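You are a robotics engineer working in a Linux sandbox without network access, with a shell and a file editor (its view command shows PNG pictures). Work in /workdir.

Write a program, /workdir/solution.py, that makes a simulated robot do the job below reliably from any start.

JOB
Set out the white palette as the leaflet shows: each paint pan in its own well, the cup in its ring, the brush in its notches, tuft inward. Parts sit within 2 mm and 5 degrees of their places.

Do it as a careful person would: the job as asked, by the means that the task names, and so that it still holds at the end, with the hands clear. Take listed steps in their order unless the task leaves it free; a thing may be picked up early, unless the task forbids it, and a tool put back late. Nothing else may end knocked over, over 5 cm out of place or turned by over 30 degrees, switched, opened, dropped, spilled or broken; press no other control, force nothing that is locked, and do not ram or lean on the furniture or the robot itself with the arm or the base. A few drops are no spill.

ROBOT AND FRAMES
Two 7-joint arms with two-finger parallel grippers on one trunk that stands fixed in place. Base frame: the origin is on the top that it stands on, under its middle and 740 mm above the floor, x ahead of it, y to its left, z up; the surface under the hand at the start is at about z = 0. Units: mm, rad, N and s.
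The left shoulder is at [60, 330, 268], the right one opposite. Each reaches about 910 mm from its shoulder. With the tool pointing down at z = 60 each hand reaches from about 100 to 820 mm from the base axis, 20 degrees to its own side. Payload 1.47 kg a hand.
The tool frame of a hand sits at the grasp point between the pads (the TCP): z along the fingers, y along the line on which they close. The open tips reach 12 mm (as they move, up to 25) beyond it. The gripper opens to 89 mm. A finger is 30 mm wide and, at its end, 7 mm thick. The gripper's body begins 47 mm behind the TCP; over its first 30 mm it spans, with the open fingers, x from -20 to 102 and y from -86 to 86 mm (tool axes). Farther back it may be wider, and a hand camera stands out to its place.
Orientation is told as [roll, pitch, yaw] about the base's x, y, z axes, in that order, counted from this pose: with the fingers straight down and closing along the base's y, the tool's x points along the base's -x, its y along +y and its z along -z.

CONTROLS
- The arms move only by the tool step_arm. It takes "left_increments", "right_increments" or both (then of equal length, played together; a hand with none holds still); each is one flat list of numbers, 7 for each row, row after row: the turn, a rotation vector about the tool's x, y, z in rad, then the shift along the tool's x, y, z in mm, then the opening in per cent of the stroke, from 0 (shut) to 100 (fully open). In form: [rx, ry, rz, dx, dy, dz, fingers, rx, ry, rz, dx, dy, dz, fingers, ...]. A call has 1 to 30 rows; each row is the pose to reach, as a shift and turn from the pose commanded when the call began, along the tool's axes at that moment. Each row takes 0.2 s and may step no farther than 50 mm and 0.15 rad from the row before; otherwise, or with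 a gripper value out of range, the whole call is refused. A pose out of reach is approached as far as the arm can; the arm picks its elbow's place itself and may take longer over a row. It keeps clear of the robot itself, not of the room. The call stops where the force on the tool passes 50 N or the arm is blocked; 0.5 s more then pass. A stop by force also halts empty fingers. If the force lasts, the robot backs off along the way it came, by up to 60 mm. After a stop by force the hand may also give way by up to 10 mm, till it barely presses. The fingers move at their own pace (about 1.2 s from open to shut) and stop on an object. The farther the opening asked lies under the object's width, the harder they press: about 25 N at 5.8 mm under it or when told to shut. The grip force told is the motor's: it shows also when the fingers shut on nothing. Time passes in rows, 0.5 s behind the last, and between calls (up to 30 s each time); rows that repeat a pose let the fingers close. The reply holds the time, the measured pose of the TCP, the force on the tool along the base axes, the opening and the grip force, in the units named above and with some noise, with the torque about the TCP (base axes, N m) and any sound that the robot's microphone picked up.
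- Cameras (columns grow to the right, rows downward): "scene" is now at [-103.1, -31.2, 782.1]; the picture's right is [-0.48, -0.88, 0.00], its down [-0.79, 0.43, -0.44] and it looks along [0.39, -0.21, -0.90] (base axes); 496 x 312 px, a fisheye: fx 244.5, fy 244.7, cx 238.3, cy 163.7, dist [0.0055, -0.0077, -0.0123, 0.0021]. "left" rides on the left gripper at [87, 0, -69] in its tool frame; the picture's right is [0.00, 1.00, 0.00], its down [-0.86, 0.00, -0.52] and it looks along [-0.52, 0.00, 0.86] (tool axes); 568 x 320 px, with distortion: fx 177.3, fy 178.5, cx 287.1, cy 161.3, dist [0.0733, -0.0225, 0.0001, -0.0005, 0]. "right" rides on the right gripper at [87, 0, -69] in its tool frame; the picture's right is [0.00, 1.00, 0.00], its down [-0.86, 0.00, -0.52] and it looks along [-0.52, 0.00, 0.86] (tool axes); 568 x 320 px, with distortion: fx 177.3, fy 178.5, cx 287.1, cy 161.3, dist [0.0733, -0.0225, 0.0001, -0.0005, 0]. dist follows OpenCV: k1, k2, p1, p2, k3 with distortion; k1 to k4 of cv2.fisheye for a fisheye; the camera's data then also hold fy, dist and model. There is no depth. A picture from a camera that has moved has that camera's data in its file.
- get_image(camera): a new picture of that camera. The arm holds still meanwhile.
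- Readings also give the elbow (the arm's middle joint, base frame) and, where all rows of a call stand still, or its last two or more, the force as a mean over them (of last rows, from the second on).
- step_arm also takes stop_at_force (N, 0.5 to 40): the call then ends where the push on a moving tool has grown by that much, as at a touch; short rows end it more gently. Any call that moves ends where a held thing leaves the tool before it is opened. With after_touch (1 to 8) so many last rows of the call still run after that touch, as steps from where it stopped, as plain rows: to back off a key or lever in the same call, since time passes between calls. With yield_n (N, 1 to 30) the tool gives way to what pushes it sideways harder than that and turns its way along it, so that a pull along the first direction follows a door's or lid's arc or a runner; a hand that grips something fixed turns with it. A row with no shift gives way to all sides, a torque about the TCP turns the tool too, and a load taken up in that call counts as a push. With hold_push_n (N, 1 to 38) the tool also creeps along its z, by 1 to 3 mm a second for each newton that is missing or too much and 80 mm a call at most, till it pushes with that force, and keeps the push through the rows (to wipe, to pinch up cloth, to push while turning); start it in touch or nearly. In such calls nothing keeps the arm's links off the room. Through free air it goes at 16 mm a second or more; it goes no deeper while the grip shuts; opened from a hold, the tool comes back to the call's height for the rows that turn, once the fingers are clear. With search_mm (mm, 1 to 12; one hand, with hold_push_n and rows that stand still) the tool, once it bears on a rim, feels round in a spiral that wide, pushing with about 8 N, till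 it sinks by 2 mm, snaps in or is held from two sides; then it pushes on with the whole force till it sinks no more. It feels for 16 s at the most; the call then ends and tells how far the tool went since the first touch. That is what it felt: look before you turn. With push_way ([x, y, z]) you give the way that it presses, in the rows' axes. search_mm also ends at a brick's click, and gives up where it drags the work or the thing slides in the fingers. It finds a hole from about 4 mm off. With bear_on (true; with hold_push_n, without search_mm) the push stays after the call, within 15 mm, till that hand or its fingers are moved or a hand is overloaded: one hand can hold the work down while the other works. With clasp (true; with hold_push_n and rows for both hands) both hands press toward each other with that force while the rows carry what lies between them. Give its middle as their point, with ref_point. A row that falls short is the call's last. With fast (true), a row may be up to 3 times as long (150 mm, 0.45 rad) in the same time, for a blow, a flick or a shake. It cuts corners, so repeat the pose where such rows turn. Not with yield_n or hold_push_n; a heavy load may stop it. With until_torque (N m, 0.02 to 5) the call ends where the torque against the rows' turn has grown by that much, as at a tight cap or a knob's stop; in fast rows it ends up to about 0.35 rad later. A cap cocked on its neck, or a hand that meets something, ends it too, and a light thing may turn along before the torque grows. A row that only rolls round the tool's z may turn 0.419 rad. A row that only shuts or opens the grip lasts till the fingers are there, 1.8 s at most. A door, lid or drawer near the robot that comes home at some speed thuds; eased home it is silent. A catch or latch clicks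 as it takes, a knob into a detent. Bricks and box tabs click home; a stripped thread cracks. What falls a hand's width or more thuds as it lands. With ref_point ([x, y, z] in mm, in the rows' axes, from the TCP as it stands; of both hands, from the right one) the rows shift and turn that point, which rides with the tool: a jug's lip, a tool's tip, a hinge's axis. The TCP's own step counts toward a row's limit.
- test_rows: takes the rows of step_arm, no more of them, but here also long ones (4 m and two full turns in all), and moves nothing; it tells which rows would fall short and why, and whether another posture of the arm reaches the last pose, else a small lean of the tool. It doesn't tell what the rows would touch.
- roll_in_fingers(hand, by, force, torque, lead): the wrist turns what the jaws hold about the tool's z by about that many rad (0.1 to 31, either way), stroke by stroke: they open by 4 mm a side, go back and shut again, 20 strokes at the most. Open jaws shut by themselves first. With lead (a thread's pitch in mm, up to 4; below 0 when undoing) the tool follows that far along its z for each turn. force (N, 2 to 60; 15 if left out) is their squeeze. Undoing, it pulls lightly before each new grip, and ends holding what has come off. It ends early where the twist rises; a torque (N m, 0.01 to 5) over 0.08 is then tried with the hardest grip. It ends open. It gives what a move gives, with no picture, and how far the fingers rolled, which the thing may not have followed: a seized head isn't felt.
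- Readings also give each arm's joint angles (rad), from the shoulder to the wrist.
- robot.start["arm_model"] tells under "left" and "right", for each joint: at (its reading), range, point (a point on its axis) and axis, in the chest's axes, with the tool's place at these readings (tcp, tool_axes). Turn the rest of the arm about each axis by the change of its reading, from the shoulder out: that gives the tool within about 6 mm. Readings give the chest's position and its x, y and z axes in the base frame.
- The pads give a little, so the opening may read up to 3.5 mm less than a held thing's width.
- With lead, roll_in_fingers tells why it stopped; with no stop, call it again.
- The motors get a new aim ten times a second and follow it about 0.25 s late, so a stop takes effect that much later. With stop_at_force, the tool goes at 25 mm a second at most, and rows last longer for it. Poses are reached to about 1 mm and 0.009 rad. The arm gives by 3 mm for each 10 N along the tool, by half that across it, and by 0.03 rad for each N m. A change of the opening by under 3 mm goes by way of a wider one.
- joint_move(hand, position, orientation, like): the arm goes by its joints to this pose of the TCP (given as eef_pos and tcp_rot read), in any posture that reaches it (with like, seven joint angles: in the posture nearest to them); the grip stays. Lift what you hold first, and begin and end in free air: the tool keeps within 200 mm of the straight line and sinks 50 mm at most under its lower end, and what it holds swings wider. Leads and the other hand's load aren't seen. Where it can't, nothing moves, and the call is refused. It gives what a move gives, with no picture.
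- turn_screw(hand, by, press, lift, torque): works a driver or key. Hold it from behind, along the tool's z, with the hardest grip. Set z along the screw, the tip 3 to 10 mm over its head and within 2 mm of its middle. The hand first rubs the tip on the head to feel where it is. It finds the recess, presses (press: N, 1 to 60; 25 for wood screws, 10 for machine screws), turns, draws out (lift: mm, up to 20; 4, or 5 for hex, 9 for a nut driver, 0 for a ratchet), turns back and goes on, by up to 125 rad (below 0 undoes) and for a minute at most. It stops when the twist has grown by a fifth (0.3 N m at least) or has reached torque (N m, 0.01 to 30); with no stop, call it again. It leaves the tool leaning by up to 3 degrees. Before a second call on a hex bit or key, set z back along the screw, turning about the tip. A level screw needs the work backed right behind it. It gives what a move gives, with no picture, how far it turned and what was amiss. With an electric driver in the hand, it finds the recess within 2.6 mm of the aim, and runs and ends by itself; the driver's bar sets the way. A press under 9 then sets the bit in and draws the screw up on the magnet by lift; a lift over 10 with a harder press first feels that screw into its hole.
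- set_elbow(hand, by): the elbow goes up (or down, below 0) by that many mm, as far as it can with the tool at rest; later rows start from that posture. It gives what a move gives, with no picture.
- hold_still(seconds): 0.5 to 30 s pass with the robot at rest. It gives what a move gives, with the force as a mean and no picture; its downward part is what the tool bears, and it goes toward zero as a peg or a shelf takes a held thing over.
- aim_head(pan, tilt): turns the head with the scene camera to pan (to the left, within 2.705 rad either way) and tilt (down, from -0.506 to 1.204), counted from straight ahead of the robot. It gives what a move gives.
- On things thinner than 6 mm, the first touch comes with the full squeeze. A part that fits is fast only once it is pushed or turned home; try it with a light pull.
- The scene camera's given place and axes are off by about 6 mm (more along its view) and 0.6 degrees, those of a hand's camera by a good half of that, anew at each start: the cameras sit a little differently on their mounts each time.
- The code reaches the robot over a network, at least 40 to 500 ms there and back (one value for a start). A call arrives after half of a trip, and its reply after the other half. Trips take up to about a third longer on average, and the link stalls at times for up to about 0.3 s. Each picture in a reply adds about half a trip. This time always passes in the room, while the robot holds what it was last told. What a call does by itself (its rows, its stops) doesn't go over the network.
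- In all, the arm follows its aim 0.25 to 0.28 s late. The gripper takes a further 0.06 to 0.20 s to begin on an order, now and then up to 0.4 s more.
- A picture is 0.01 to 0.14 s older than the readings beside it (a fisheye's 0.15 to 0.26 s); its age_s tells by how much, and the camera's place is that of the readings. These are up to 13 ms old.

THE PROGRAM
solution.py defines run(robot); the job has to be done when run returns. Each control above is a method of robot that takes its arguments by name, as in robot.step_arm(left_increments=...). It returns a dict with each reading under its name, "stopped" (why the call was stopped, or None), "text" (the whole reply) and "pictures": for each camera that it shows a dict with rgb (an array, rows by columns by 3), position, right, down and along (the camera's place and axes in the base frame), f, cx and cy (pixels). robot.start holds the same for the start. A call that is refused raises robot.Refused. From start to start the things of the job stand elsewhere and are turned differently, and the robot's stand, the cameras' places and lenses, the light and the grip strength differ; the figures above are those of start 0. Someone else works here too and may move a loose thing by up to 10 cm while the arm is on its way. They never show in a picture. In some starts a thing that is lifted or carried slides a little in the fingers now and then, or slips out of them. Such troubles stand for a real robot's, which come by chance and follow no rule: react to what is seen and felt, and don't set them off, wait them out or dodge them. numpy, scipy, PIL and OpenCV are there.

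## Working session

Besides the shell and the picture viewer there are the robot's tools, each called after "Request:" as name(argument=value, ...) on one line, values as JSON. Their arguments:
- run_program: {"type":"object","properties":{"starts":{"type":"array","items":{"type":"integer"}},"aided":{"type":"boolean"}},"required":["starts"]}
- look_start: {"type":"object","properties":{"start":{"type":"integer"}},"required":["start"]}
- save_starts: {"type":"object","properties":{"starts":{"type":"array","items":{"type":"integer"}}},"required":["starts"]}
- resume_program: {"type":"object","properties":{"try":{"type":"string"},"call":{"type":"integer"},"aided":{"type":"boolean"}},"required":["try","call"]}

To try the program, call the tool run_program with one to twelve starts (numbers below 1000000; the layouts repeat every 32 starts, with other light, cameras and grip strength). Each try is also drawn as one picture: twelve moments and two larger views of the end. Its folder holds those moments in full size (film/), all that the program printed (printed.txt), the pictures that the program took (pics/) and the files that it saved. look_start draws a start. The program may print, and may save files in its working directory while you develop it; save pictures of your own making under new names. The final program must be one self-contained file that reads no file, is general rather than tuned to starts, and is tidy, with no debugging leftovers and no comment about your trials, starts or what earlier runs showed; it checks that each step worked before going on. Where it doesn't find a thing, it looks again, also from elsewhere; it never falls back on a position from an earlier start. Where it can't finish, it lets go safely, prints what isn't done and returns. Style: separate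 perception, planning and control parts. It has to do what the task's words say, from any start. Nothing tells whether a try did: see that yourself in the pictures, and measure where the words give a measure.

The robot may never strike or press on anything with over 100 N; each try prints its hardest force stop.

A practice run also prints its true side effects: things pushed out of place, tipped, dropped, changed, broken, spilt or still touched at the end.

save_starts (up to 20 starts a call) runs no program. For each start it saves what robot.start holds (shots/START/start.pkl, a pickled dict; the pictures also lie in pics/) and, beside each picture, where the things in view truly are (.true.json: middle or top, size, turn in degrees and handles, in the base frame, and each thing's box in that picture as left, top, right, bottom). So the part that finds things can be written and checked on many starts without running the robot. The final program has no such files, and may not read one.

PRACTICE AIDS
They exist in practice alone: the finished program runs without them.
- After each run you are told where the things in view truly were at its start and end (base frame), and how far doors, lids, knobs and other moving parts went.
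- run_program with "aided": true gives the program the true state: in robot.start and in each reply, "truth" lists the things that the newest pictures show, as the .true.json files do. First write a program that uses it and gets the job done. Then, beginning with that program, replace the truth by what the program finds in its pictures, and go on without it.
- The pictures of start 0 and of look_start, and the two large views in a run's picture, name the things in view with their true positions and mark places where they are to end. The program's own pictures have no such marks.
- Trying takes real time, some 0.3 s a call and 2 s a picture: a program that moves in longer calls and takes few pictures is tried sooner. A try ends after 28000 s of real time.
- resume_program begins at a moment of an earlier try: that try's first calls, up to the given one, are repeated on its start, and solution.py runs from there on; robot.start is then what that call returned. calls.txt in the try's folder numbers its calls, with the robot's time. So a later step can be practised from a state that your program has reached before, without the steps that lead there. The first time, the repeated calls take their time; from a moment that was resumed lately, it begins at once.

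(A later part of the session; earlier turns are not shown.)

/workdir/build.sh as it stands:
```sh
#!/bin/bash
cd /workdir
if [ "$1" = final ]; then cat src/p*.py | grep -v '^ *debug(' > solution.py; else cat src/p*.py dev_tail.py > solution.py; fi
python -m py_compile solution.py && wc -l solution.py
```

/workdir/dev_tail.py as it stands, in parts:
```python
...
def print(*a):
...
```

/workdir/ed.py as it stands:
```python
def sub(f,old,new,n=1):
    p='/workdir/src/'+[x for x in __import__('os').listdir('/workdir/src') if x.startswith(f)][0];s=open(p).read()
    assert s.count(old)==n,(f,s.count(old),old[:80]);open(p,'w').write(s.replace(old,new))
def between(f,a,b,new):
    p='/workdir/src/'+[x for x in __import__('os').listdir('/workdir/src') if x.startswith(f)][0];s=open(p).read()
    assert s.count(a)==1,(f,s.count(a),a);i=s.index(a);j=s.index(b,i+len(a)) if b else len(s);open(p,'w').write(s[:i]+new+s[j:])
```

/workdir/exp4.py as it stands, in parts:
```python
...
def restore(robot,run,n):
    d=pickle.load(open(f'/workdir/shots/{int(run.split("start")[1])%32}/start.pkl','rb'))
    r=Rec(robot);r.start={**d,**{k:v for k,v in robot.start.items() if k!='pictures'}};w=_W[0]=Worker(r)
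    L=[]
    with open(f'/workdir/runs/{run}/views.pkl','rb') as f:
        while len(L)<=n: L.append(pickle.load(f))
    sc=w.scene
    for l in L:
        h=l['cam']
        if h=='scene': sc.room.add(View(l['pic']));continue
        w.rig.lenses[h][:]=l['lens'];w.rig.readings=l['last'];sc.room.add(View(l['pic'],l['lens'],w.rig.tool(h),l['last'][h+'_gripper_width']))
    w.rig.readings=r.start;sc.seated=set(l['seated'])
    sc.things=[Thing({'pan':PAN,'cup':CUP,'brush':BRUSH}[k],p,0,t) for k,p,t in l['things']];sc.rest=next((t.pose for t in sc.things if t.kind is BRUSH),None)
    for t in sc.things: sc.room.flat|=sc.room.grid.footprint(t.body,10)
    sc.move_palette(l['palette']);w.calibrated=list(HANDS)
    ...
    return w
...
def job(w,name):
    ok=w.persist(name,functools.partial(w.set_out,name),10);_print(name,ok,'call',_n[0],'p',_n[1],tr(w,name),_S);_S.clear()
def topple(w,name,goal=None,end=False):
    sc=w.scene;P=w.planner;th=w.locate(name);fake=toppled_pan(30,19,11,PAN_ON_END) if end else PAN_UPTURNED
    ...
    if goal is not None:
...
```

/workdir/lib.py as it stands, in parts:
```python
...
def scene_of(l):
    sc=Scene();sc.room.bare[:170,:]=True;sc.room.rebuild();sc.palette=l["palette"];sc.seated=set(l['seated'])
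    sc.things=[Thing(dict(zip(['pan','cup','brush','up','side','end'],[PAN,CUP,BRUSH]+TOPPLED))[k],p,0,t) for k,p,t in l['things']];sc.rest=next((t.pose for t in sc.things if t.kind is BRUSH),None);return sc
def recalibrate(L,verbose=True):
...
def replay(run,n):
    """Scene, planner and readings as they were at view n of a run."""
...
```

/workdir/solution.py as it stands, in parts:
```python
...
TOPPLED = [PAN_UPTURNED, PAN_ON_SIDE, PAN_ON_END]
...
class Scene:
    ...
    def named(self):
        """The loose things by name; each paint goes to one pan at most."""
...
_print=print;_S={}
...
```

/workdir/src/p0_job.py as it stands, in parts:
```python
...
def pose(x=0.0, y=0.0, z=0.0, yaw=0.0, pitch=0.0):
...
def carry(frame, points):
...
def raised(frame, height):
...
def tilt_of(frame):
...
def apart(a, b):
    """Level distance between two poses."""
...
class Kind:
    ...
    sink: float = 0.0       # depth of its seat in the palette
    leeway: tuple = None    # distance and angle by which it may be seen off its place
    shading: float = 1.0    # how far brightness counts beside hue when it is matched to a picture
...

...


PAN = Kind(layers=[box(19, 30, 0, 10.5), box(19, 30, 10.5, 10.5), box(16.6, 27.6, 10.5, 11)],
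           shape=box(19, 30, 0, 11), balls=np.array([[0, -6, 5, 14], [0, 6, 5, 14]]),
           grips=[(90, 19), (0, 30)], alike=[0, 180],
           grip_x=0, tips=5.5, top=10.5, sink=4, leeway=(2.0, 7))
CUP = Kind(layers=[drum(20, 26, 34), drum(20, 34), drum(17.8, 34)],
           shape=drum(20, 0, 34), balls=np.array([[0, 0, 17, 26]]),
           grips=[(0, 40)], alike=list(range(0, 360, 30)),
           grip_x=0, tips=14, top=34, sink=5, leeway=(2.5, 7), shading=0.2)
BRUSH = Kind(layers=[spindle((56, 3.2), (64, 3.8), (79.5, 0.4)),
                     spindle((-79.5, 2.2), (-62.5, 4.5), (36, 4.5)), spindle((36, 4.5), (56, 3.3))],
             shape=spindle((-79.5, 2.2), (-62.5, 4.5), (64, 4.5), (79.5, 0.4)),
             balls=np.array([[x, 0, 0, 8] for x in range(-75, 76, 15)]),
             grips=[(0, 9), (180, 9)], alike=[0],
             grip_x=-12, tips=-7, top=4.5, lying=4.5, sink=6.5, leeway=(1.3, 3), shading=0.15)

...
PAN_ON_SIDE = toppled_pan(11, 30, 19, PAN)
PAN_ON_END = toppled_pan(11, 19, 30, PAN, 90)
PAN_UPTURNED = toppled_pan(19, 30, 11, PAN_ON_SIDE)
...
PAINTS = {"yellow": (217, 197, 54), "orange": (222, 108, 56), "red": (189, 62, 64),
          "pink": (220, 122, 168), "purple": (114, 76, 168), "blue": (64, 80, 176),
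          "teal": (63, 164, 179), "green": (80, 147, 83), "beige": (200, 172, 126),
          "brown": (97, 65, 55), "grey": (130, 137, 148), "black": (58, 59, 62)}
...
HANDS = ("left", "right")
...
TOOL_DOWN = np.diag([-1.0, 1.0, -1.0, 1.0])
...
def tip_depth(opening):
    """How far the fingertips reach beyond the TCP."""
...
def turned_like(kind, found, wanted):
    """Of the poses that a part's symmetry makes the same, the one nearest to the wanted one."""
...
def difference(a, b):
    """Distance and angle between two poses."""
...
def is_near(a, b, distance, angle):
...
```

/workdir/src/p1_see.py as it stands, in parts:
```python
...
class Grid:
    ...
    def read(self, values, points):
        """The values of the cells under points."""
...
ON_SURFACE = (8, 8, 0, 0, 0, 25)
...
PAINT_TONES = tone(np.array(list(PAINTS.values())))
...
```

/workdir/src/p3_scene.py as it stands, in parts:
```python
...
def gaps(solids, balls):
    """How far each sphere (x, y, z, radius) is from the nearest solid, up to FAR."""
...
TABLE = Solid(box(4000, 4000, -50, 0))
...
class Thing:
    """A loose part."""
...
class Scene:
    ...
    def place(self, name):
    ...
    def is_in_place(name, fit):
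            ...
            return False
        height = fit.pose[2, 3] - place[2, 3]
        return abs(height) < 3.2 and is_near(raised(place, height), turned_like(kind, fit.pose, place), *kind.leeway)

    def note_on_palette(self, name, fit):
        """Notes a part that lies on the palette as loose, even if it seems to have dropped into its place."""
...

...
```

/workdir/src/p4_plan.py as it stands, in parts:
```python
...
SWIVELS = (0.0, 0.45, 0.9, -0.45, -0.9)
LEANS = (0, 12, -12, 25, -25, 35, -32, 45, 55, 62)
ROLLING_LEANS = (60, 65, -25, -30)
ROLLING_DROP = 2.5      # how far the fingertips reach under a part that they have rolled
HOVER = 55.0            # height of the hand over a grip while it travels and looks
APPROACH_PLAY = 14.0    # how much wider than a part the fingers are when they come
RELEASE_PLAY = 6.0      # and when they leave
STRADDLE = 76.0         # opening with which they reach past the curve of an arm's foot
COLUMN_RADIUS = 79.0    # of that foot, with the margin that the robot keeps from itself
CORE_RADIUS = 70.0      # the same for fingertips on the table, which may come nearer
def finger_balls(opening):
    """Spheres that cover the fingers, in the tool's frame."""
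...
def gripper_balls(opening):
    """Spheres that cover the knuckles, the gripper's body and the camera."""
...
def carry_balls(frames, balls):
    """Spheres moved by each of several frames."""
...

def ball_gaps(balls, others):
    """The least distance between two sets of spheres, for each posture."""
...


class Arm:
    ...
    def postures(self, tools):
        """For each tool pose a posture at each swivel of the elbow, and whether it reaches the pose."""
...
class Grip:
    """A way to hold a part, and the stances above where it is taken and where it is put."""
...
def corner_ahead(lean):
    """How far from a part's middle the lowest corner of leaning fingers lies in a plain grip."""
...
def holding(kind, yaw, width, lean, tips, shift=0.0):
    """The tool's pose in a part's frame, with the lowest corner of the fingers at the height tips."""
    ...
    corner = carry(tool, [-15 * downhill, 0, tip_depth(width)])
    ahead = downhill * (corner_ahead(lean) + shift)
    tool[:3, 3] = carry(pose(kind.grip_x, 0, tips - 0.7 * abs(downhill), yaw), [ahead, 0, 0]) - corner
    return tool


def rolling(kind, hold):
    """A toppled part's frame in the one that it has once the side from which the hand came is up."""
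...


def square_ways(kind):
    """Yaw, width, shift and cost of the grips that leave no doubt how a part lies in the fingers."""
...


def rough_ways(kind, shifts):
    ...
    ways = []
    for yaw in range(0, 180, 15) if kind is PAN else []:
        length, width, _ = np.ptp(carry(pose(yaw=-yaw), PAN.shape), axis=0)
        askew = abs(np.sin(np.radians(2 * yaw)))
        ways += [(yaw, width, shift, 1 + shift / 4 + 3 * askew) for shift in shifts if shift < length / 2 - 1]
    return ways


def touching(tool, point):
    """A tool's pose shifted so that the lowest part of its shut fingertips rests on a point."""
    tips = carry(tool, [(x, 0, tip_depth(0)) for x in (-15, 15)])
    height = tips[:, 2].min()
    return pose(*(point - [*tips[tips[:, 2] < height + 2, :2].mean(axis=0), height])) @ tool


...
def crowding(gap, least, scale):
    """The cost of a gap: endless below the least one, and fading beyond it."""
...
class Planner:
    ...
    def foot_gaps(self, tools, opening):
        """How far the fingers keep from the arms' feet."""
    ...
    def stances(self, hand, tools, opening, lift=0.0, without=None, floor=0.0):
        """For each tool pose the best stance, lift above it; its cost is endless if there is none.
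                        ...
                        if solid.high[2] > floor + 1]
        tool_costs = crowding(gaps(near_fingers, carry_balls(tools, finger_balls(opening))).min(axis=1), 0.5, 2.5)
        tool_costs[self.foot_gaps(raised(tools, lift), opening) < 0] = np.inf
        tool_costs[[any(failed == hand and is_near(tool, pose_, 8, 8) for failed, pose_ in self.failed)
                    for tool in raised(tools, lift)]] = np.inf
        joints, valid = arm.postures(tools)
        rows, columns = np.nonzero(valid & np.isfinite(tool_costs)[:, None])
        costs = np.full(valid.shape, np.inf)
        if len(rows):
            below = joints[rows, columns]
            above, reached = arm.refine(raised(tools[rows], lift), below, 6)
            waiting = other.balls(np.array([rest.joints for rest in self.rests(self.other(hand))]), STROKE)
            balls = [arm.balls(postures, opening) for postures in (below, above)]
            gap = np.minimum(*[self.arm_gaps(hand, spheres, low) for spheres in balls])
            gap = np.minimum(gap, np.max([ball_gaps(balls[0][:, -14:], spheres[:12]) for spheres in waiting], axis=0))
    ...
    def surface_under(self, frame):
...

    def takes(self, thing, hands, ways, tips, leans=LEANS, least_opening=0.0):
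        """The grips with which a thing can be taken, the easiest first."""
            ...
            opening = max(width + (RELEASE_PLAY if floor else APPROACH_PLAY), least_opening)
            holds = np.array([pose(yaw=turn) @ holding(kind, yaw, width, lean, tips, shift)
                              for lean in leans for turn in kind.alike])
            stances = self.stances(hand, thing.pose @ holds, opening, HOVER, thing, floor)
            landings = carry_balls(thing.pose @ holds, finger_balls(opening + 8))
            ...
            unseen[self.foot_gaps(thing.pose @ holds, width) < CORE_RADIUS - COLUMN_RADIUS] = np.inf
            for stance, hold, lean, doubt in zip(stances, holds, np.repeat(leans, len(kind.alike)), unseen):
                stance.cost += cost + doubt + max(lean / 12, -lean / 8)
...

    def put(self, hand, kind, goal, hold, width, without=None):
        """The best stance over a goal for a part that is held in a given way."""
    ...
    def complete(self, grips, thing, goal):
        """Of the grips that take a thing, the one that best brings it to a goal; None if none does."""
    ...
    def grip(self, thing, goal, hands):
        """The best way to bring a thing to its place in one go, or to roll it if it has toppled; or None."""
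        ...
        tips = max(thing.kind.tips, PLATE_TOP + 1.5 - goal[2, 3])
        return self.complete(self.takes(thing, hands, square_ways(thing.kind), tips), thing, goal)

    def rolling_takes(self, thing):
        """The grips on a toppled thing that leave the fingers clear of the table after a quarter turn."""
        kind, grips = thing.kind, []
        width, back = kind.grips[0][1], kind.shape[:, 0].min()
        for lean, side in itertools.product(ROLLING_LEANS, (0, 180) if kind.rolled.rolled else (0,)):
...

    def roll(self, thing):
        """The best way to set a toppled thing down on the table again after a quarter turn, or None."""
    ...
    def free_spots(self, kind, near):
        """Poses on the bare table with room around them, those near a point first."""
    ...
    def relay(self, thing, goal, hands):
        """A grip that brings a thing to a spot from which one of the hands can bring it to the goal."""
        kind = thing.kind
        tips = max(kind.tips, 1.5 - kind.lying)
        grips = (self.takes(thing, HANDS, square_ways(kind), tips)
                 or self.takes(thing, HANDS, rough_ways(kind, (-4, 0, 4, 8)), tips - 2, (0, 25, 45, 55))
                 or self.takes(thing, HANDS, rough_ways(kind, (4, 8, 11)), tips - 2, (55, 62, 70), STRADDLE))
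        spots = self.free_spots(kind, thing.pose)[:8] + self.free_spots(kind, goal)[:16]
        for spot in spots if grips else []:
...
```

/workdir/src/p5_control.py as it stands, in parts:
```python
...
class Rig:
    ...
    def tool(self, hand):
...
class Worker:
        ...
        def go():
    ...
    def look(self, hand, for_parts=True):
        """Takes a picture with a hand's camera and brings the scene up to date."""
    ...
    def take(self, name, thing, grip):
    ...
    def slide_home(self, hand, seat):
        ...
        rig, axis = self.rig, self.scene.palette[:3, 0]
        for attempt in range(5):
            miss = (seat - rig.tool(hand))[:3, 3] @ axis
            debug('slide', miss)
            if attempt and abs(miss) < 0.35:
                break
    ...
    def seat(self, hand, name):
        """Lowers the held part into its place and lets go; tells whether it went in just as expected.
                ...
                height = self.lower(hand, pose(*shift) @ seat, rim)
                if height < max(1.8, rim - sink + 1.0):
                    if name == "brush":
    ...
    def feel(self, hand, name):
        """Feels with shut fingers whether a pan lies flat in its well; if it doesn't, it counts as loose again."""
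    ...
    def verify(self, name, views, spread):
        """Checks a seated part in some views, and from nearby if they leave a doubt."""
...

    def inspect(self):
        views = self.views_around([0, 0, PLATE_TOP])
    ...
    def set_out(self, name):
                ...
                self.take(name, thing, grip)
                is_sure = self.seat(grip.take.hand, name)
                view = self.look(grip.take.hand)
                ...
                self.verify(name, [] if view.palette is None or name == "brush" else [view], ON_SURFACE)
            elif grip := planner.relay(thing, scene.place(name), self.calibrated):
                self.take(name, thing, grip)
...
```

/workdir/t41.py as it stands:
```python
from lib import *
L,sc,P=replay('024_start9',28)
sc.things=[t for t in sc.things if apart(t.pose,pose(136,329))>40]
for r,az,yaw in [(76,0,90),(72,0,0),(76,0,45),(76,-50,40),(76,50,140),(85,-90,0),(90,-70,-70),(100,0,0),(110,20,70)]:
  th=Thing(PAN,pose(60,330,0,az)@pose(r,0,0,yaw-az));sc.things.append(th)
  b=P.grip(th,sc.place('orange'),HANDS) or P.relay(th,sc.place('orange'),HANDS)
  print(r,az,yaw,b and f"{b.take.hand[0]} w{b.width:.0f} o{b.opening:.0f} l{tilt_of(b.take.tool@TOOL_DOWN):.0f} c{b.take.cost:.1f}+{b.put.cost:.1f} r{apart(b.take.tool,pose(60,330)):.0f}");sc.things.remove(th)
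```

```bash
cd /workdir && python rep.py 028_start6 | grep -v "| [-0-9.,>]* FIT([-0-9.,]*)$" | cut -c1-260 | head -48
```

```text
== 028_start6
c54 p23 survey ['left', 'right'] [349.5  96.1] 91.10856773161271   14 []
c76 p26 orange [304, -76, 0] l w30 l0
c85 p27 STOP joint_move left [324.6, -43.7, 92.3] stopped (left hand): the held thing left the tool; the commanded pose is now the measure
c85 p27 >> orange: it left the fingers
c94 p31 toppled 1.0 0 [293.6 -74.5   0. ] (([295.4, -73.9,  -0. ]), (109.58051418631064), [[85.0, 89.0, 84.0], [195.0, 198.0, 201.0]])
c94 p31 orange [295, -74, 0] r w30 l25
c114 p33 orange [140, -100, 0] l w30 l25
c200 p44 purple [434, -273, 0] r w30 l0 |
c220 p46 STOP step_arm right [348.7, 116.7, 54.0] stopped in row 1 (right hand): the held thing left the tool; the commanded pose is now th
c220 p46 >> purple: it left the fingers pur(0.3,,1.2,,1.2)
c232 p50 purple [350, 115, 12] r w30 l0
c269 p55 blue [354, -334, 0] r w30 l0 | 0.3,-0.2,2.8>0.3,-0.2,-0.7 -0.2,0.7,0.1
c299 p58 felt blue 0.140393757900668 FIT(0.6,,0.4,,0.)
c301 p58 teal [210, -323, 0] l w19 l0
c319 p59 SOUND ['heard: thud']
c319 p59 STOP joint_move left [216.1, -12.0, 178.0] stopped (left hand): the held thing left the tool; the commanded pose is now the measur
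c319 p59 >> teal: it left the fingers
c329 p63 toppled 0.45578638 2 [168.1   6.    0. ] False
c331 p64 teal [162, 8, 0] l w19 l0
c341 p65 STOP joint_move left [403.0, -15.4, 98.5] stopped (left hand): the held thing left the tool; the commanded pose is now the measure
c341 p65 >> teal: it left the fingers
c351 p69 toppled 1.0 1 [385.6 -95.8   0. ] (([387.9, -95.2,  -0.8]), (95.01763701307752), [[86.0, 90.0, 87.0], [188.0, 194.0, 197.0]])
c351 p69 teal [388, -95, 0] l w11 l0
c369 p71 teal [301, -260, 0] l w30 l25
c430 p79 beige [289, 396, 0] l w19 l0
c441 p80 STOP joint_move left [410.7, 124.9, 105.9] stopped (left hand): the held thing left the tool; the commanded pose is now the measur
c441 p80 >> beige: it left the fingers
c453 p84 toppled 1.0 1 [440.7 104.9   0. ] (([441.3, 103.9,  -0.1]), (6.173252484600882), [[51.0, 51.0, 44.0], [190.0, 193.0, 193.0]])
c453 p84 >> beige: it cannot be reached where it seems to be
c469 p88 toppled 1.0 1 [441.3 103.9   0. ] (([440.6, 104.4,  -0.5]), (4.938034744753013), [[55.0, 48.0, 44.0], [196.0, 193.0, 194.0]])
c469 p88 >> beige: it cannot be reached where it seems to be
c480 p92 toppled 1.0 1 [440.6 104.4   0. ] (([440.7, 104.4,  -0.8]), (5.168952955457567), [[58.0, 54.0, 49.0], [194.0, 192.0, 188.0]])
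c480 p92 >> beige: it cannot be reached where it seems to be
c491 p96 toppled 1.0 1 [440.7 104.4   0. ] (([440.7, 104.4,  -1. ]), (5.22012140006563), [[59.0, 59.0, 55.0], [198.0, 195.0, 193.0]])
c491 p96 >> beige: it cannot be reached where it seems to be
c503 p100 toppled 1.0 1 [440.7 104.4   0. ] (([440.6, 104.5,  -0.6]), (5.327613931608145), [[58.0, 57.0, 53.0], [193.0, 191.0, 187.0]])
c503 p100 >> beige: it cannot be reached where it seems to be
c514 p104 toppled 1.0 1 [440.6 104.5   0. ] (([440.6, 104.5,  -1. ]), (5.215175346957895), [[59.0, 60.0, 56.0], [191.0, 186.0, 183.0]])
c514 p104 >> beige: it cannot be reached where it seems to be
c525 p108 toppled 1.0 1 [440.6 104.5   0. ] (([440.6, 104.4,  -1.1]), (4.540416416053156), [[61.0, 61.0, 57.0], [194.0, 188.0, 184.0]])
c525 p108 >> beige: it cannot be reached where it seems to be
c536 p112 toppled 1.0 1 [440.6 104.4   0. ] (([440.7, 104.3,  -0.9]), (5.265840578113018), [[60.0, 54.0, 49.0], [189.0, 186.0, 185.0]])
c536 p112 >> beige: it cannot be reached where it seems to be
c547 p116 toppled 1.0 1 [440.7 104.3   0. ] (([440.7, 104.4,  -1. ]), (5.3655486156804155), [[57.0, 58.0, 52.0], [192.0, 190.0, 187.0]])
c547 p116 >> beige: it cannot be reached where it seems to be
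c571 p119 grey [263, 337, 0] r w19 l0 | 0.2,-0.2,2.8>0.7,-0.5,-0.3 FIT(-0.4,,2.,,,-0. UNCONV  [[246, 248, 255], [49, 40, 24], [117, 125, 141]])) gre(1.,,,-0.4,,-2.5)
c647 p131 brush [368, -178, 15] l w9 l0 | -0.5,0.5,-0.1
```

```bash
cd /workdir && python rep.py 028_start0 028_start3 028_start12 028_start13 028_start14 028_start34 028_start41 | grep -v "| [-0-9.,>]* FIT([-0-9.,]*)$" | sed 's/ yel(.*bla([^)]*)//' | cut -c1-300; cat t27.py
```

```text
== 028_start0
c55 p22 survey ['right', 'left'] [270.1  -2.3] -90.9309974563972   14 []
c55 p22 yellow [400, 51, 0] r w19 l0 | 0.3,0.1,4.1>0.8,0.7,3.8 | 0.1,0.8,4.1>0.6,1.6,3.8 |(1.6, 0) 0.3,-0.1,0.1 FIT(0.4,,-0.3,,0.)
c349 p62 brush [395, -269, 15] r w9 l0 | 0.1,-0.4,-0.
c368 p64 slide 0.08275853355909611
c369 p64 slide -0.019732468704768233 bru(2.,,,-0.8,,0.4)
c382 p68 brush [322, 38, 28] r w9 l0 | -0.3,1.5,0.4
c399 p70 slide 0.27834354809258377
c400 p70 slide 0.27834354809258377 bru(0.6,,0.3,,0.6) cup(-0.2,,-0.7,,-0.4) bru(0.8,,0.3,,0.9)
c425 p77 >> The palette is set out.
c425 p77 >> palette [269.6  -3.1] -91.5 cpu 101 clock 809.4
== 028_start3
c55 p22 survey ['right', 'left'] [332.8  -7.9] -89.21429941033934   14 []
c78 p25 orange [316, 323, 0] r w30 l0
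c92 p26 STOP joint_move right [331.3, 69.2, 97.6] stopped (right hand): the held thing left the tool; the commanded pose is now the measur
c92 p26 >> orange: it left the fingers ora(0.2,,-0.,,,-0.7)
c102 p30 orange [333, 70, 12] r w30 l0
c382 p68 brush [406, -252, 15] r w9 l0 | -0.6,-0.3,1.6>-0.8,0.3,1.1
c399 p70 slide 0.4402016936711849
c400 p70 slide 0.3404099278582685 bru(1.8,,-0.,,,-0.3)
c413 p74 brush [384, 34, 28] r w9 l0 | 1.3,0.1,-0.5
c430 p76 slide -1.3297883381479265
c431 p76 slide 0.8699814041597732
c432 p76 slide -0.529790357818749
c433 p76 slide 0.26998291891289344 bru(0.1,,0.3,,-0.3) cup(0.6,,-0.5,,-0.7) bru(0.3,,0.6,,0.2)
c457 p83 >> The palette is set out.
c457 p83 >> palette [332.8  -8.8] -89.9 cpu 119 clock 863.3
== 028_start12
c53 p22 survey ['left', 'right'] [303.3  89.7] -96.9960505278851   14 []
c99 p28 red [484, -160, 0] r w30 l12 | -0.5,0.4,1.>-0.3,0.4,0.9 -0.8,-0.5,0.1
c128 p31 felt red 0.10406035355325116 FIT(0.5,,-0.3,,0.)
c130 p31 pink [131, 396, 0] l w34 l62
c193 p39 blue [238, -151, 0] l w30 l0 | 0.8,0.5,2.3>0.8,0.4,2.3 | 1.,-0.,4.3>1.3,0.2,2.2 |(1.6, 0) 0.9,-0.1,5.6>0.3,0.4,2.2 |(-1.6, 0) 0.5,0.2,6.3>2.5,0.3,2.1 |(0, 1.4) 0.7,-0.5,4.8>1.1,-0.3,2.2 |(0, -1.4) 1.3,0.9,5.6>1.6,1.5,1.9 |(3.2, 0) -0.4,-0.4,6.4>0.5,0.7,5.9 |(-3.2, 0) 1.4,0.1,6.5>1.8,0.9,6.3
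c272 p43 felt blue 0.3700984198688033 FIT(-0.1,,-0.2,,0.)
c274 p43 teal [294, -154, 0] r w19 l0
c282 p44 >> teal: the hand did not get there
c473 p68 brush [386, -174, 15] l w9 l0 | -1.8,0.8,0.3
c492 p70 slide 1.8114537684265422
c493 p70 slide -0.717933484579239
c494 p70 slide 0.3222456971131145 bru(-1.6,,-0.4,,0.2)
c505 p74 brush [361, 129, 28] r w9 l0 | 0.7,0.1,-0.1
c522 p76 slide -0.6959649470821264
c523 p76 slide -0.6959649470821264
c524 p76 slide -0.6959649470821264
c525 p76 slide 1.6218283742972586
c526 p76 slide 0.23229185657979748 bru(-0.7,,0.3,,0.3) cup(0.7,,-0.6,,-0.8) bru(-0.3,,0.,,,0.5)
c551 p83 >> The palette is set out.
c551 p83 >> palette [303.2  90.4] -97.1 cpu 119 clock 1070.8
== 028_start13
c52 p22 survey ['left', 'right'] [294.9  31.3] -90.16315644026972   14 []
c139 p34 purple [301, -378, 0] r w30 l0 | 0.4,0.2,4.2>0.8,-0.6,4. | 0.8,-0.,4.>1.3,-0.4,3.8 |(1.6, 0) 0.1,0.3,4.2>0.5,-0.2,4. |(-1.6, 0) -0.1,0.3,0.1 FIT(-0.2,,-0.1,,0.)
c260 p48 beige [176, 123, 0] r w30 l0 | -0.9,0.,3.9>-1.7,0.5,4. | -0.5,0.4,3.9>-0.9,0.7,3.8 |(1.6, 0) 0.2,-0.,0. FIT(0.3,,-0.2,,0.)
c297 p52 brown [229, 349, 0] r w30 l0 | -0.3,-0.,4.3>-0.9,0.4,3.8 | 0.1,0.3,4.1>-1.1,0.8,3.9 |(1.6, 0) 0.1,0.1,0.2 FIT(0.4,,0.4,,0.)
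c395 p65 brush [379, -231, 15] l w9 l0 | -0.8,0.4,0.2
c411 p67 slide 0.8219310866198046
c412 p67 slide -0.3780618957095885
c413 p67 slide -0.3780618957095885
c414 p67 slide -0.3780618957095885
c415 p67 slide 0.922956487931549 bru(-0.1,,0.6,,0.) cup(0.1,,-0.4,,-0.2) bru(-0.5,,0.6,,0.3)
c437 p74 >> The palette is set out.
c437 p74 >> palette [295.4  30.6] -89.5 cpu 96 clock 750.4
== 028_start14
c52 p21 survey ['right', 'left'] [329.5 -81.9] 93.31373877205652   14 []
c98 p27 red [206, -70, 0] l w30 l0 | 0.2,-0.3,2.1>0.2,-0.3,2. | -0.,-0.2,2.2>0.2,-0.2,2. |(1.6, 0) 1.1,0.2,5.9>1.9,1.,5.9 |(-1.6, 0) 0.6,-0.1,2.>0.7,0.,1.9 0.6,0.8,0.1
c145 p31 felt red 0.10004919998360862 FIT(0.7,,0.3,,0.)
c239 p43 green [179, -326, 0] l w19 l12 | 0.5,-0.5,2.6>0.3,-0.7,1.2 0.7,-0.1,0.
c276 p46 felt green 0.02314507125423404 FIT(0.2,,0.1,,0.)
c322 p52 grey [121, 169, 0] r w30 l0
c324 p52 REFUSED joint_move it found no way there; nothing [121.2 169.1  85.4] [1.45, 0.3, 0.0, 2.09, -0.0, 0.74, 0.53]
c326 p52 REFUSED joint_move it found no way there; nothing [121.2 169.1  85.4] [1.45, 0.3, 0.0, 2.09, -0.0, 0.74, 0.53]
c328 p52 REFUSED joint_move it found no way there; nothing [121.2 169.1  85.4] [1.45, 0.3, 0.0, 2.09, -0.0, 0.74, 0.53]
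c330 p52 REFUSED joint_move it found no way there; nothing [121.2 169.1  85.4] [1.45, 0.3, 0.0, 2.09, -0.0, 0.74, 0.53]
c331 p52 TEST right hand would fall short: row 3 (row 3: the arm would meet the other arm; short by 11.0 mm and 0.017 rad; no clear posture
c331 p52 >> grey: the arm did not get through
c372 p58 cup [423, 124, 0] r w40 l0 | -0.1,0.3,4.8>-0.1,-0.5,4.6 | 0.,0.2,4.8>-0.3,-0.5,4.6 |(1.6, 0) 0.1,-0.1,5.>-0.,-1.2,4.7 |(-1.6, 0) -0.4,-0.7,-0. FIT(0.5,,-0.2,,0.)
c413 p62 brush [368, -395, 15] r w9 l0 | -0.2,1.2,0.5
c431 p64 slide -0.19530860294885663
c432 p64 slide -0.26937117539923433 bru(1.9,,0.5,,0.1)
c445 p68 brush [279, -126, 28] l w9 l0 | -0.3,-0.3,0.1
c460 p70 slide 0.2713340160273105
c461 p70 slide -0.9151369230821049
c462 p70 slide 0.48253368784519424
c463 p70 slide 0.48253368784519424
c464 p70 slide -0.7212359137923455 bru(-0.3,,-0.4,,0.) cup(0.6,,-0.7,,-0.2) bru(-0.5,,-0.5,,0.4)
c485 p77 >> The palette is set out.
c485 p77 >> palette [329.9 -81.9] 93.3 cpu 98 clock 900.4
== 028_start34
c46 p19 survey ['left'] [179.9 549.7] 78.9532516438221   14 []
c46 p19 yellow [354, 581, 0] l w30 l25 | -0.8,-0.1,4.1>-1.2,0.,4. | 0.,0.3,2.9>0.1,0.1,-0.1 FIT(-2.2,,0.2,,0.) yel(-0.2,,0.,,,0.2)
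c85 p26 orange [337, 812, 0] l w30 l25 | 0.2,0.1,2.9>0.3,-0.1,2.3 | 0.1,-0.1,3.2>0.4,-0.2,2. |(1.6, 0) -0.2,0.3,5.3>-0.6,-0.2,2.2 |(-1.6, 0) 0.2,-0.6,6.2>2.,-1.1,3.6 |(0, 1.4) -0.,-0.1,6.9>-0.6,-1.4,3.7 |(0, -1.4) 0.6,-0.2,6.6>0.3,0.9,3. |(3.2, 0) 0.1,-0.3,6.7>-0.7,-0.6,3. |(-3.2, 0) -0.,-1.,4.3>1.,
c153 p29 STOP step_arm left [163.9, 471.9, 52.8] stopped in row 3 (left hand): the force on the tool changed by as much as was asked; the c
c153 p29 >> orange: the hand met something
c226 p39 purple [199, 145, 0] l w30 l0
c238 p40 >> purple: it left the fingers
c239 p40 STOP joint_move left [283.6, 237.8, 99.9] stopped (left hand): the held thing left the tool; the commanded pose is now the measure
c328 p53 beige [471, 743, 0] l w30 l25 | -0.5,-1.,1.8>-0.2,-0.6,1. -0.,0.,0.1
c356 p56 felt beige 0.06666349702899055 FIT(-0.3,,-0.1,,0.)
c389 p60 grey [376, 653, 0] l w30 l0
c398 p61 STOP joint_move left [268.1, 590.5, 104.7] stopped (left hand): the held thing left the tool; the commanded pose is now the measur
c398 p61 >> grey: it left the fingers
c408 p65 toppled 1.0 0 [280.3 536.8   0. ] (([282.6, 534.6,  -0.5]), (5.998247635974233), [[64.0, 66.0, 61.0], [185.0, 189.0, 191.0]])
c408 p65 grey [283, 535, 0] l w30 l25
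c425 p67 grey [379, 542, 0] l w30 l65
c439 p68 REFUSED joint_move it found no way there; nothing [323.6 460.   81.4] [-0.78, -0.5, 0.45, 3.05, 1.25, 0.37, 1.65]
c441 p68 REFUSED joint_move it found no way there; nothing [323.6 460.   81.4] [-0.78, -0.5, 0.45, 3.05, 1.25, 0.37, 1.65]
c443 p68 REFUSED joint_move it found no way there; nothing [323.6 460.   81.4] [-0.78, -0.5, 0.45, 3.05, 1.25, 0.37, 1.65]
c445 p68 REFUSED joint_move it found no way there; nothing [323.6 460.   81.4] [-0.78, -0.5, 0.45, 3.05, 1.25, 0.37, 1.65]
c510 p78 brush [416, 249, 15] r w9 l12
c531 p80 brush [301, 259, 4] l w9 l12 | 0.5,-0.1,0.6>0.6,-0.3,0.5
c551 p82 slide 0.7031849261583777
c552 p82 slide 0.7031849261583777
c553 p82 slide 0.7031849261583777
c554 p82 slide -0.001590410311755503 bru(1.3,,-0.2,,0.2)
c564 p86 brush [121, 518, 28] l w9 l25 | -0.4,-0.4,0.2
c579 p88 slide -0.4469613070221113
c580 p88 slide 0.39590924526803245
c581 p88 slide 0.376601148206339
c582 p88 slide -0.5064633955368193
c583 p88 slide 0.5149134222975043 bru(1.,,,0.6,,0.3) cup(-0.5,,-0.7,,-0.3) bru(0.5,,0.7,,0.7)
c604 p95 >> The palette is set out.
c604 p95 >> palette [180.2 549.7] 78.9 cpu 116 clock 1056.5
== 028_start41
c54 p22 survey ['left', 'right'] [277.1  83. ] -92.87753492216086   14 []
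c196 p41 teal [164, -95, 0] r w19 l0 | 0.3,0.2,4.1>1.,1.4,3.6 | -0.,-0.8,3.9>0.5,-0.1,3.8 |(1.6, 0) 0.1,0.7,3.7>0.1,1.2,3.6 |(-1.6, 0) 1.2,-0.1,3.9>1.1,0.3,3.9 |(0, 1.4) -1.2,-0.5,3.9>-0.8,0.7,3.9 |(0, -1.4) -0.7,-0.,4.>-0.3,1.4,3.8 |(3.2, 0) -0.3,-0.5,0. FIT(-0.1,,1.,,,-0.)
c311 p52 brown [108, 184, 0] r w30 l0 | 0.2,-0.5,4.1>-0.7,0.6,3.9 | -0.6,-0.1,4.>-1.3,0.4,3.9 |(1.6, 0) -0.1,-0.2,3.9>-0.1,0.7,-0.2 FIT(0.3,,-0.1,,0.)
c352 p56 grey [162, 226, 0] r w30 l0 | 0.2,0.2,4.>-0.6,0.4,3.6 | 0.8,-0.2,4.1>-0.1,0.4,4.1 |(1.6, 0) -0.4,-0.7,3.9>-0.9,-0.4,4. |(-1.6, 0) -0.3,0.3,4.2>-0.9,0.8,4. |(0, 1.4) -0.6,0.4,4.>-0.6,0.6,3.9 |(0, -1.4) 0.3,-0.2,4.2>-0.7,-0.,4. |(3.2, 0) -0.4,1.2,0.9>-1.1,1.4,-0.2 FIT(0.6,,0.1,,0.)
c459 p66 brush [411, -103, 15] l w9 l0 | -0.,0.1,-0.1
c475 p68 slide 0.014920999198718126
c476 p68 slide 0.11478955957242441 bru(-0.4,,-0.8,,0.8) cup(-0.4,,-1.1,,-0.3) bru(-0.8,,-0.8,,0.2)
c507 p78 >> The palette is set out.
c507 p78 >> palette [277.2  82.9] -92.8 cpu 108 clock 841.5
from lib import *
L=load_views(sys.argv[1]);ims=[]
for n in map(int,sys.argv[4:]):
    l=L[n];v=l['v'];t=truth(l,sys.argv[2]) or dict(centre=eval(sys.argv[3]),tilt=-1)
    ims.append(label(crop(v,t['centre'],[],half=36,s=4),f"{n} t{t['tilt']}"))
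sheet(ims,4)
```

```bash
cd /workdir && cat > e5.py <<'E'
from ed import *
# grips off the middle also with an upright hand, and for toppled pans
sub('p4','''    ahead = downhill * (corner_ahead(lean) + shift)
''','''    ahead = downhill * corner_ahead(lean) + (downhill or 1) * shift
''')
sub('p4','''    for yaw in range(0, 180, 15) if kind is PAN else []:
        length, width, _ = np.ptp(carry(pose(yaw=-yaw), PAN.shape), axis=0)
''','''    for yaw in range(0, 180, 15) if kind is PAN else range(0, 360, 30) if kind.rolled else []:
        length, width, _ = np.ptp(carry(pose(yaw=-yaw), kind.shape), axis=0)
''')
sub('p4','''for shift in shifts if shift < length / 2 - 1]''','''for shift in shifts]''')
sub('p4','''        length, width, _ = np.ptp(carry(pose(yaw=-yaw), kind.shape), axis=0)
''','''        width = np.ptp(carry(pose(yaw=-yaw), kind.shape)[:, 1])
''')
sub('p4','''            holds = np.array([pose(yaw=turn) @ holding(kind, yaw, width, lean, tips, shift)
                              for lean in leans for turn in kind.alike])
''','''            pairs = [(lean, pose(yaw=turn) @ holding(kind, yaw, width, lean, tips, shift))
                     for lean in leans for turn in kind.alike]
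            pairs = [(lean, hold) for lean, hold in pairs if is_pinched(kind, hold, width)]
            if not pairs:
                continue
            holds = np.array([hold for _, hold in pairs])
''')
sub('p4','''            for stance, hold, lean, doubt in zip(stances, holds, np.repeat(leans, len(kind.alike)), unseen):''','''            for stance, (lean, hold), doubt in zip(stances, pairs, unseen):''')
sub('p4','''def rolling(kind, hold):''','''def is_pinched(kind, hold, width):
    """Whether the pads overlap a part well enough to hold it."""
    corners = cv2.convexHull(carry(inv(hold), kind.shape)[:, [0, 2]].astype(np.float32))
    pad = np.array([(-15, -10), (15, -10), (15, tip_depth(width)), (-15, tip_depth(width))], np.float32)
    return cv2.intersectConvexConvex(corners, pad)[0] > 25


def rolling(kind, hold):''')
E
python e5.py && cat > t44.py <<'E'
from lib import *
for kind,nm in ((PAN,'pan'),(PAN_ON_SIDE,'side'),(PAN_UPTURNED,'up'),(PAN_ON_END,'end')):
  for yaw,w in ((0,kind.grips[0][1]),(90,np.ptp(kind.shape[:,0]))):
    o=[]
    for lean in (0,25,45,62,70):
      r=[]
      for s in (0,4,8,11):
        hold=holding(kind,yaw,w,lean,kind.tips-2,s)
        corners = cv2.convexHull(carry(inv(hold), kind.shape)[:, [0, 2]].astype(np.float32))
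        pad = np.array([(-15, -10), (15, -10), (15, tip_depth(w)), (-15, tip_depth(w))], np.float32)
        r.append(round(cv2.intersectConvexConvex(corners, pad)[0]))
      o.append(f'l{lean}{r}')
    print(nm,yaw,*o)
L,sc,P=replay('028_start6',84)
th=Thing(PAN_ON_SIDE,pose(441,104,0,5),0,[PAINT_TONES[8]]);sc.things=[t for t in sc.things if apart(t.pose,th.pose)>20]+[th]
print('back',sc.room.back,[ (s.low[0].round(),s.high[2]) for s in sc.room.solids if s.low[1]<110<s.high[1]])
t=time.time();print(P.grip(th,sc.place('beige'),HANDS),time.time()-t)
b=P.relay(th,sc.place('beige'),HANDS);print(b and f"{b.take.hand[0]} w{b.width:.0f} o{b.opening:.0f} l{tilt_of(b.take.tool@TOOL_DOWN):.0f} c{b.take.cost:.1f}+{b.put.cost:.1f}",time.time()-t)
E
python t44.py; python t27.py 028_start6 beige "(441,104,10)" 81 82 83 84; python - <<'E'
import json,glob
for f in sorted(glob.glob('/workdir/shots/0/pics/*scene.true.json')):
    d=json.load(open(f));print(d.keys());print([t for t in d['things'] if 'brush' in t['name'] or 'palette' in t['name']])
E
```

```text
pan 0 l0[142, 142, 124, 101] l25[83, 84, 57, 38] l45[67, 64, 45, 22] l62[75, 60, 37, 14] l70[78, 58, 32, 8]
pan 90 l0[225, 195, 165, 142] l25[88, 88, 88, 77] l45[67, 67, 67, 58] l62[81, 78, 66, 52] l70[97, 84, 66, 49]
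side 0 l0[165, 165, 165, 142] l25[150, 135, 114, 99] l45[142, 126, 85, 52] l62[142, 103, 44, 14] l70[137, 83, 24, 2]
side 90 l0[450, 390, 330, 285] l25[267, 292, 294, 261] l45[246, 235, 209, 178] l62[249, 216, 174, 137] l70[249, 207, 159, 119]
up 0 l0[152, 152, 132, 108] l25[91, 94, 65, 44] l45[76, 71, 50, 26] l62[82, 65, 40, 16] l70[85, 63, 34, 10]
up 90 l0[240, 208, 176, 152] l25[99, 99, 99, 86] l45[76, 76, 74, 65] l62[91, 86, 73, 57] l70[106, 92, 72, 53]
end 0 l0[165, 165, 165, 142] l25[150, 135, 114, 99] l45[142, 126, 85, 52] l62[142, 103, 44, 14] l70[137, 83, 24, 2]
end 90 l0[285, 285, 248, 202] l25[220, 227, 197, 171] l45[208, 192, 146, 101] l62[201, 156, 103, 58] l70[190, 139, 83, 37]
back 720 [(np.float64(720.0), np.float64(2000.0)), (np.float64(450.0), np.float64(272.0))]
None 0.1256392002105713
None 2.353520393371582
dict_keys(['time_s', 'things'])
[{'name': 'watercolour palette', 'centre': [271.0, -3.0, 15.0], 'size': [270.0, 150.0, 30.0], 'yaw': -91.0, 'tilt': 0, 'foot_top_z': [0.0, 30.0], 'box': [141, 148, 224, 218]}, {'name': 'watercolour brush', 'centre': [394.0, -268.0, 15.0], 'size': [9.0, 9.0, 159.0], 'yaw': 13.0, 'tilt': 90, 'foot_top_z': [10.0, 21.0], 'box': [215, 113, 246, 136]}, {'name': 'palette leaflet', 'centre': [577.0, 7.0, 133.0], 'size': [420.0, 193.0, 265.0], 'yaw': -91.0, 'tilt': 0, 'foot_top_z': [0.0, 265.0], 'box': [73, 46, 208, 161]}]
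```

View /workdir/v/a.png

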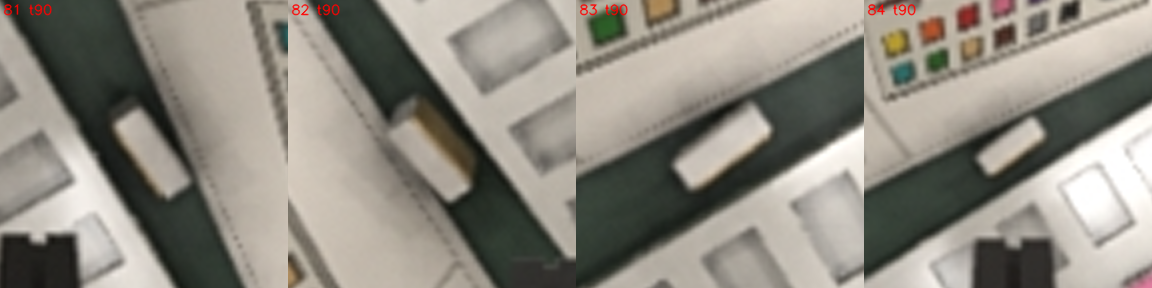

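```bash
cd /workdir && cat > e6.py <<'E'
from ed import *
between('p4','def is_pinched(kind, hold, width):','def rolling(kind, hold):','''def pinched_area(kind, hold, width):
    """How much of a part's side lies between the pads."""
    corners = cv2.convexHull(carry(inv(hold), kind.shape)[:, [0, 2]].astype(np.float32))
    pad = np.array([(-15, -10), (15, -10), (15, tip_depth(width)), (-15, tip_depth(width))], np.float32)
    return cv2.intersectConvexConvex(corners, pad)[0]


''')
between('p4','def square_ways(kind):','def touching(','''def leaning_cost(lean):
    return max(lean / 12, -lean / 8)


def square_holds(kind, tips):
    """Width, hold and cost of the grips that leave no doubt how a part lies in the fingers."""
    return [(width, pose(yaw=turn) @ holding(kind, yaw, width, lean, tips), leaning_cost(lean))
            for yaw, width in kind.grips for lean in LEANS for turn in kind.alike]


@functools.cache
def rough_holds(kind):
    """The same for grips that only serve to fetch a part out of a corner: high, off its middle or askew."""
    holds = []
    for yaw in range(0, 360, 180 if kind is BRUSH else 15):
        width = kind.grips[0][1] if kind in (BRUSH, CUP) else np.ptp(carry(pose(yaw=-yaw), kind.shape)[:, 1]).round()
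        askew = abs(np.sin(np.radians(2 * yaw))) * (kind is not CUP)
        shifts = (-60, -45, -30, -15, 15, 30, 45, 60) if kind is BRUSH else (-4, 0, 4, 8, 11)
        for lean, shift, tips in itertools.product(ROUGH_LEANS, shifts, np.arange(3, kind.lying + kind.top - 3, 3.5)):
            hold = holding(kind, yaw, width, lean, tips - kind.lying, shift)
            area = pinched_area(kind, hold, width)
            if area > 25:
                holds.append((width, hold, leaning_cost(lean) + 3 * askew + 3 * shift / max(shifts) * np.sign(shift) + 60 / area))
    return holds


''')
sub('p4','ROLLING_LEANS = (60, 65, -25, -30)','ROUGH_LEANS = (0, 15, 25, 35, 45, 55, 62, 70)\nROLLING_LEANS = (60, 65, -25, -30)')
between('p4','    def takes(self, thing,','    def put(self, hand','''    def takes(self, thing, hands, holds, least_opening=0.0):
        """The grips with which a thing can be taken in one of the given holds, the easiest first."""
        room, floor, grips = self.scene.room, self.surface_under(thing.pose), []
        for hand, width in itertools.product(hands, sorted({width for width, _, _ in holds})):
            opening = max(width + (RELEASE_PLAY if floor else APPROACH_PLAY), least_opening)
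            chosen, costs = map(np.array, zip(*[(hold, cost) for across, hold, cost in holds if across == width]))
            tools = thing.pose @ chosen
            if not floor and thing.kind is not BRUSH:
                costs += 1 - room.grid.read(room.bare, carry_balls(tools, finger_balls(opening + 8))).mean(axis=1)
            costs[self.foot_gaps(tools, width) < CORE_RADIUS - COLUMN_RADIUS] = np.inf
            costs[fingertips(tools, width)[..., 2].min(axis=1) < floor + 0.5] = np.inf
            for stance, hold, cost in zip(self.stances(hand, tools, opening, HOVER, thing, floor), chosen, costs):
                stance.cost += cost
                grips += [Grip(width, opening, hold, stance)] if stance.cost < np.inf else []
        return sorted(grips, key=lambda grip: grip.take.cost)

    def square_takes(self, thing, hands, tips):
        tips = max(tips, self.surface_under(thing.pose) + 1.5 - thing.pose[2, 3])
        return self.takes(thing, hands, square_holds(thing.kind, tips))

''')
sub('p4','''def ball_gaps(balls, others):''','''def fingertips(tools, opening):
    """The two corners of the fingers' ends for each of several tool poses."""
    return carry_balls(tools, np.array([(x, 0, tip_depth(opening), 0) for x in (-15, 15)]))[..., :3]


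def ball_gaps(balls, others):''')
sub('p4','''    tips = carry(tool, [(x, 0, tip_depth(0)) for x in (-15, 15)])
''','''    tips = fingertips(tool[None], 0)[0]
''')
sub('p4','self.complete(self.takes(thing, hands, square_ways(thing.kind), tips), thing, goal)','self.complete(self.square_takes(thing, hands, tips), thing, goal)')
between('p4','        kind, grips = thing.kind, []\n        width, back','    def roll(self, thing):','''        kind, holds = thing.kind, []
        width, back = kind.grips[0][1], kind.shape[:, 0].min()
        tips = max(2.5, self.surface_under(thing.pose) + 1.5 - thing.pose[2, 3])
        for lean, side in itertools.product(ROLLING_LEANS, (0, 180) if kind.rolled.rolled else (0,)):
            shift = back + 30 * np.cos(np.radians(lean)) - ROLLING_DROP - corner_ahead(lean)
            holds.append((width, holding(kind, side + 180 * (lean < 0), width, lean, tips, shift), leaning_cost(lean)))
        return self.takes(thing, HANDS, holds)

''')
between('p4','''        tips = max(kind.tips, 1.5 - kind.lying)
''','        spots = self.free_spots(kind, thing.pose)[:8]','''        grips = (self.square_takes(thing, HANDS, max(kind.tips, 1.5 - kind.lying))
                 or self.takes(thing, HANDS, rough_holds(kind)) or self.takes(thing, HANDS, rough_holds(kind), STRADDLE))
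''')
# postures only for the tool poses that are free
between('p4','        tool_costs = crowding(gaps(near_fingers','        if len(rows):','''        tool_costs = crowding(gaps(near_fingers, carry_balls(tools, finger_balls(opening))).min(axis=1), 0.5, 2.5)
        hindered = gaps(low + self.scene.room.solids + [TABLE], carry_balls(tools, gripper_balls(opening))).min(axis=1) < 5
        tool_costs[hindered | (self.foot_gaps(raised(tools, lift), opening) < 0)] = np.inf
        for i in np.flatnonzero(np.isfinite(tool_costs)):
            if any(failed == hand and is_near(raised(tools[i], lift), tool, 8, 8) for failed, tool in self.failed):
                tool_costs[i] = np.inf
        free = np.isfinite(tool_costs)
        joints, costs = np.zeros((len(tools), len(SWIVELS), 7)), np.full((len(tools), len(SWIVELS)), np.inf)
        valid = np.zeros(costs.shape, bool)
        if free.any():
            joints[free], valid[free] = arm.postures(tools[free])
        rows, columns = np.nonzero(valid)
''')
# seating: a part that is well below the rim is in
sub('p5','if height < max(1.8, rim - sink + 1.0):','if height < max(0.7 * sink, rim - sink + 1.0):')
between('p5','                is_sure = self.seat(grip.take.hand, name)','            elif grip := planner.relay(','''                self.check_seated(grip.take.hand, name, self.seat(grip.take.hand, name))
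''')
sub('p5','''    def inspect(self):''','''    def check_seated(self, hand, name, is_sure):
        """Checks a part that a hand has just let go. One view can't tell a height, nor the brush's place lengthwise."""
        view = self.look(hand)
        if name in PAINTS and not is_sure:
            self.feel(hand, name)
        is_enough = view.palette is not None and (name in PAINTS or (name == "cup" and is_sure))
        self.verify(name, [view] if is_enough else [], ON_SURFACE)

    def inspect(self):''')
sub('p5','''        for attempt in range(5):
            miss''','''        for attempt in range(9):
            miss''')
sub('p5','abs(miss) < 0.35','abs(miss) < 0.45')
sub('p0','leeway: tuple = None    # distance and angle by which it may be seen off its place','leeway: tuple = None    # by how much it may be seen off its place: along x, along y, and turned')
sub('p0','leeway=(2.0, 7)','leeway=(1.8, 1.8, 7)')
sub('p0','leeway=(2.5, 7)','leeway=(2.2, 2.2, 7)')
sub('p0','leeway=(1.3, 3)','leeway=(1.05, 1.6, 3)')
between('p3','        height = fit.pose[2, 3] - place[2, 3]','    def note_on_palette(','''        x, y, height = abs(fit.pose - place)[:3, 3]
        _, angle = difference(place, turned_like(kind, fit.pose, place))
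        return height < 3.2 and all(np.less((x, y, angle), kind.leeway))

''')
E
python e6.py && sed -i '/^for kind,nm/,/print(nm,yaw/d' t44.py && python t44.py && python t41.py && python t_plan.py 2 7 12
```

```text
back 720 [(np.float64(720.0), np.float64(2000.0)), (np.float64(450.0), np.float64(272.0))]
None 0.009174823760986328
l w32 o46 l55 c12.3+1.2 3.3678019046783447
76 0 90 l w19 o76 l70 c11.6+3.3 r102
72 0 0 l w30 o76 l70 c12.3+3.2 r97
76 0 45 l w35 o49 l70 c14.6+3.4 r101
76 -50 40 r w19 o76 l55 c12.2+2.7 r98
76 50 140 l w19 o76 l70 c10.1+3.2 r98
85 -90 0 l w26 o40 l62 c13.5+2.8 r109
90 -70 -70 r w30 o44 l62 c6.7+2.2 r104
100 0 0 r w30 o44 l25 c4.2+0.5 r100
110 20 70 r w19 o33 l32 c5.8+1.4 r112
2 | ['l'] | 14 | 10 | s | 63 | yellow  [355. 580.] l w30 l25 c3.5+1.1 | orange  [338. 812.] l w30 l25 c3.1+1.1 | red  [115. 217.] l w30 l25 c4.5+0.7 | beige  [473. 743.] l w19 l62 c9.7+4.4 | brush RELAY [416. 248.] r w9 l25 c3.6+0.3
7 | ['l', 'r'] | 14 | 13 | s | 291 | yellow  [174. 418.] l w19 l35 c4.4+2.5 | teal  [ 107. -193.] r w30 l25 c4.7+1.6 | green  [268. -27.] l w30 l25 c3.4+1.2
12 | ['l', 'r'] | 13 | 13 | s | 75
```

```bash
cd /workdir && python - <<'E'
s=open('exp4.py').read().split('def topple(')[0].replace("{'pan':PAN,'cup':CUP,'brush':BRUSH}[k]","dict(zip(['pan','cup','brush','up','side','end'],[PAN,CUP,BRUSH]+TOPPLED))[k]")
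open('expbase.py','w').write(s)
E
cat > exp7.py <<'E'
def run(robot):
    w=restore(robot,'028_start6',79);sc=w.scene;P=w.planner
    try:
        sc.things.remove(sc.named()['beige']);w.rig.last_known['beige']=pose(411,125)
        job(w,'beige')
    except Exception: _print(traceback.format_exc()[-500:])
E
./build.sh; cat expbase.py exp7.py >> solution.py; sed -n 441,443p runs/028_start6/calls.txt
```

```text
2259 solution.py
441 868.3 s joint_move
442 869.9 s joint_move
443 870.1 s get_image
```

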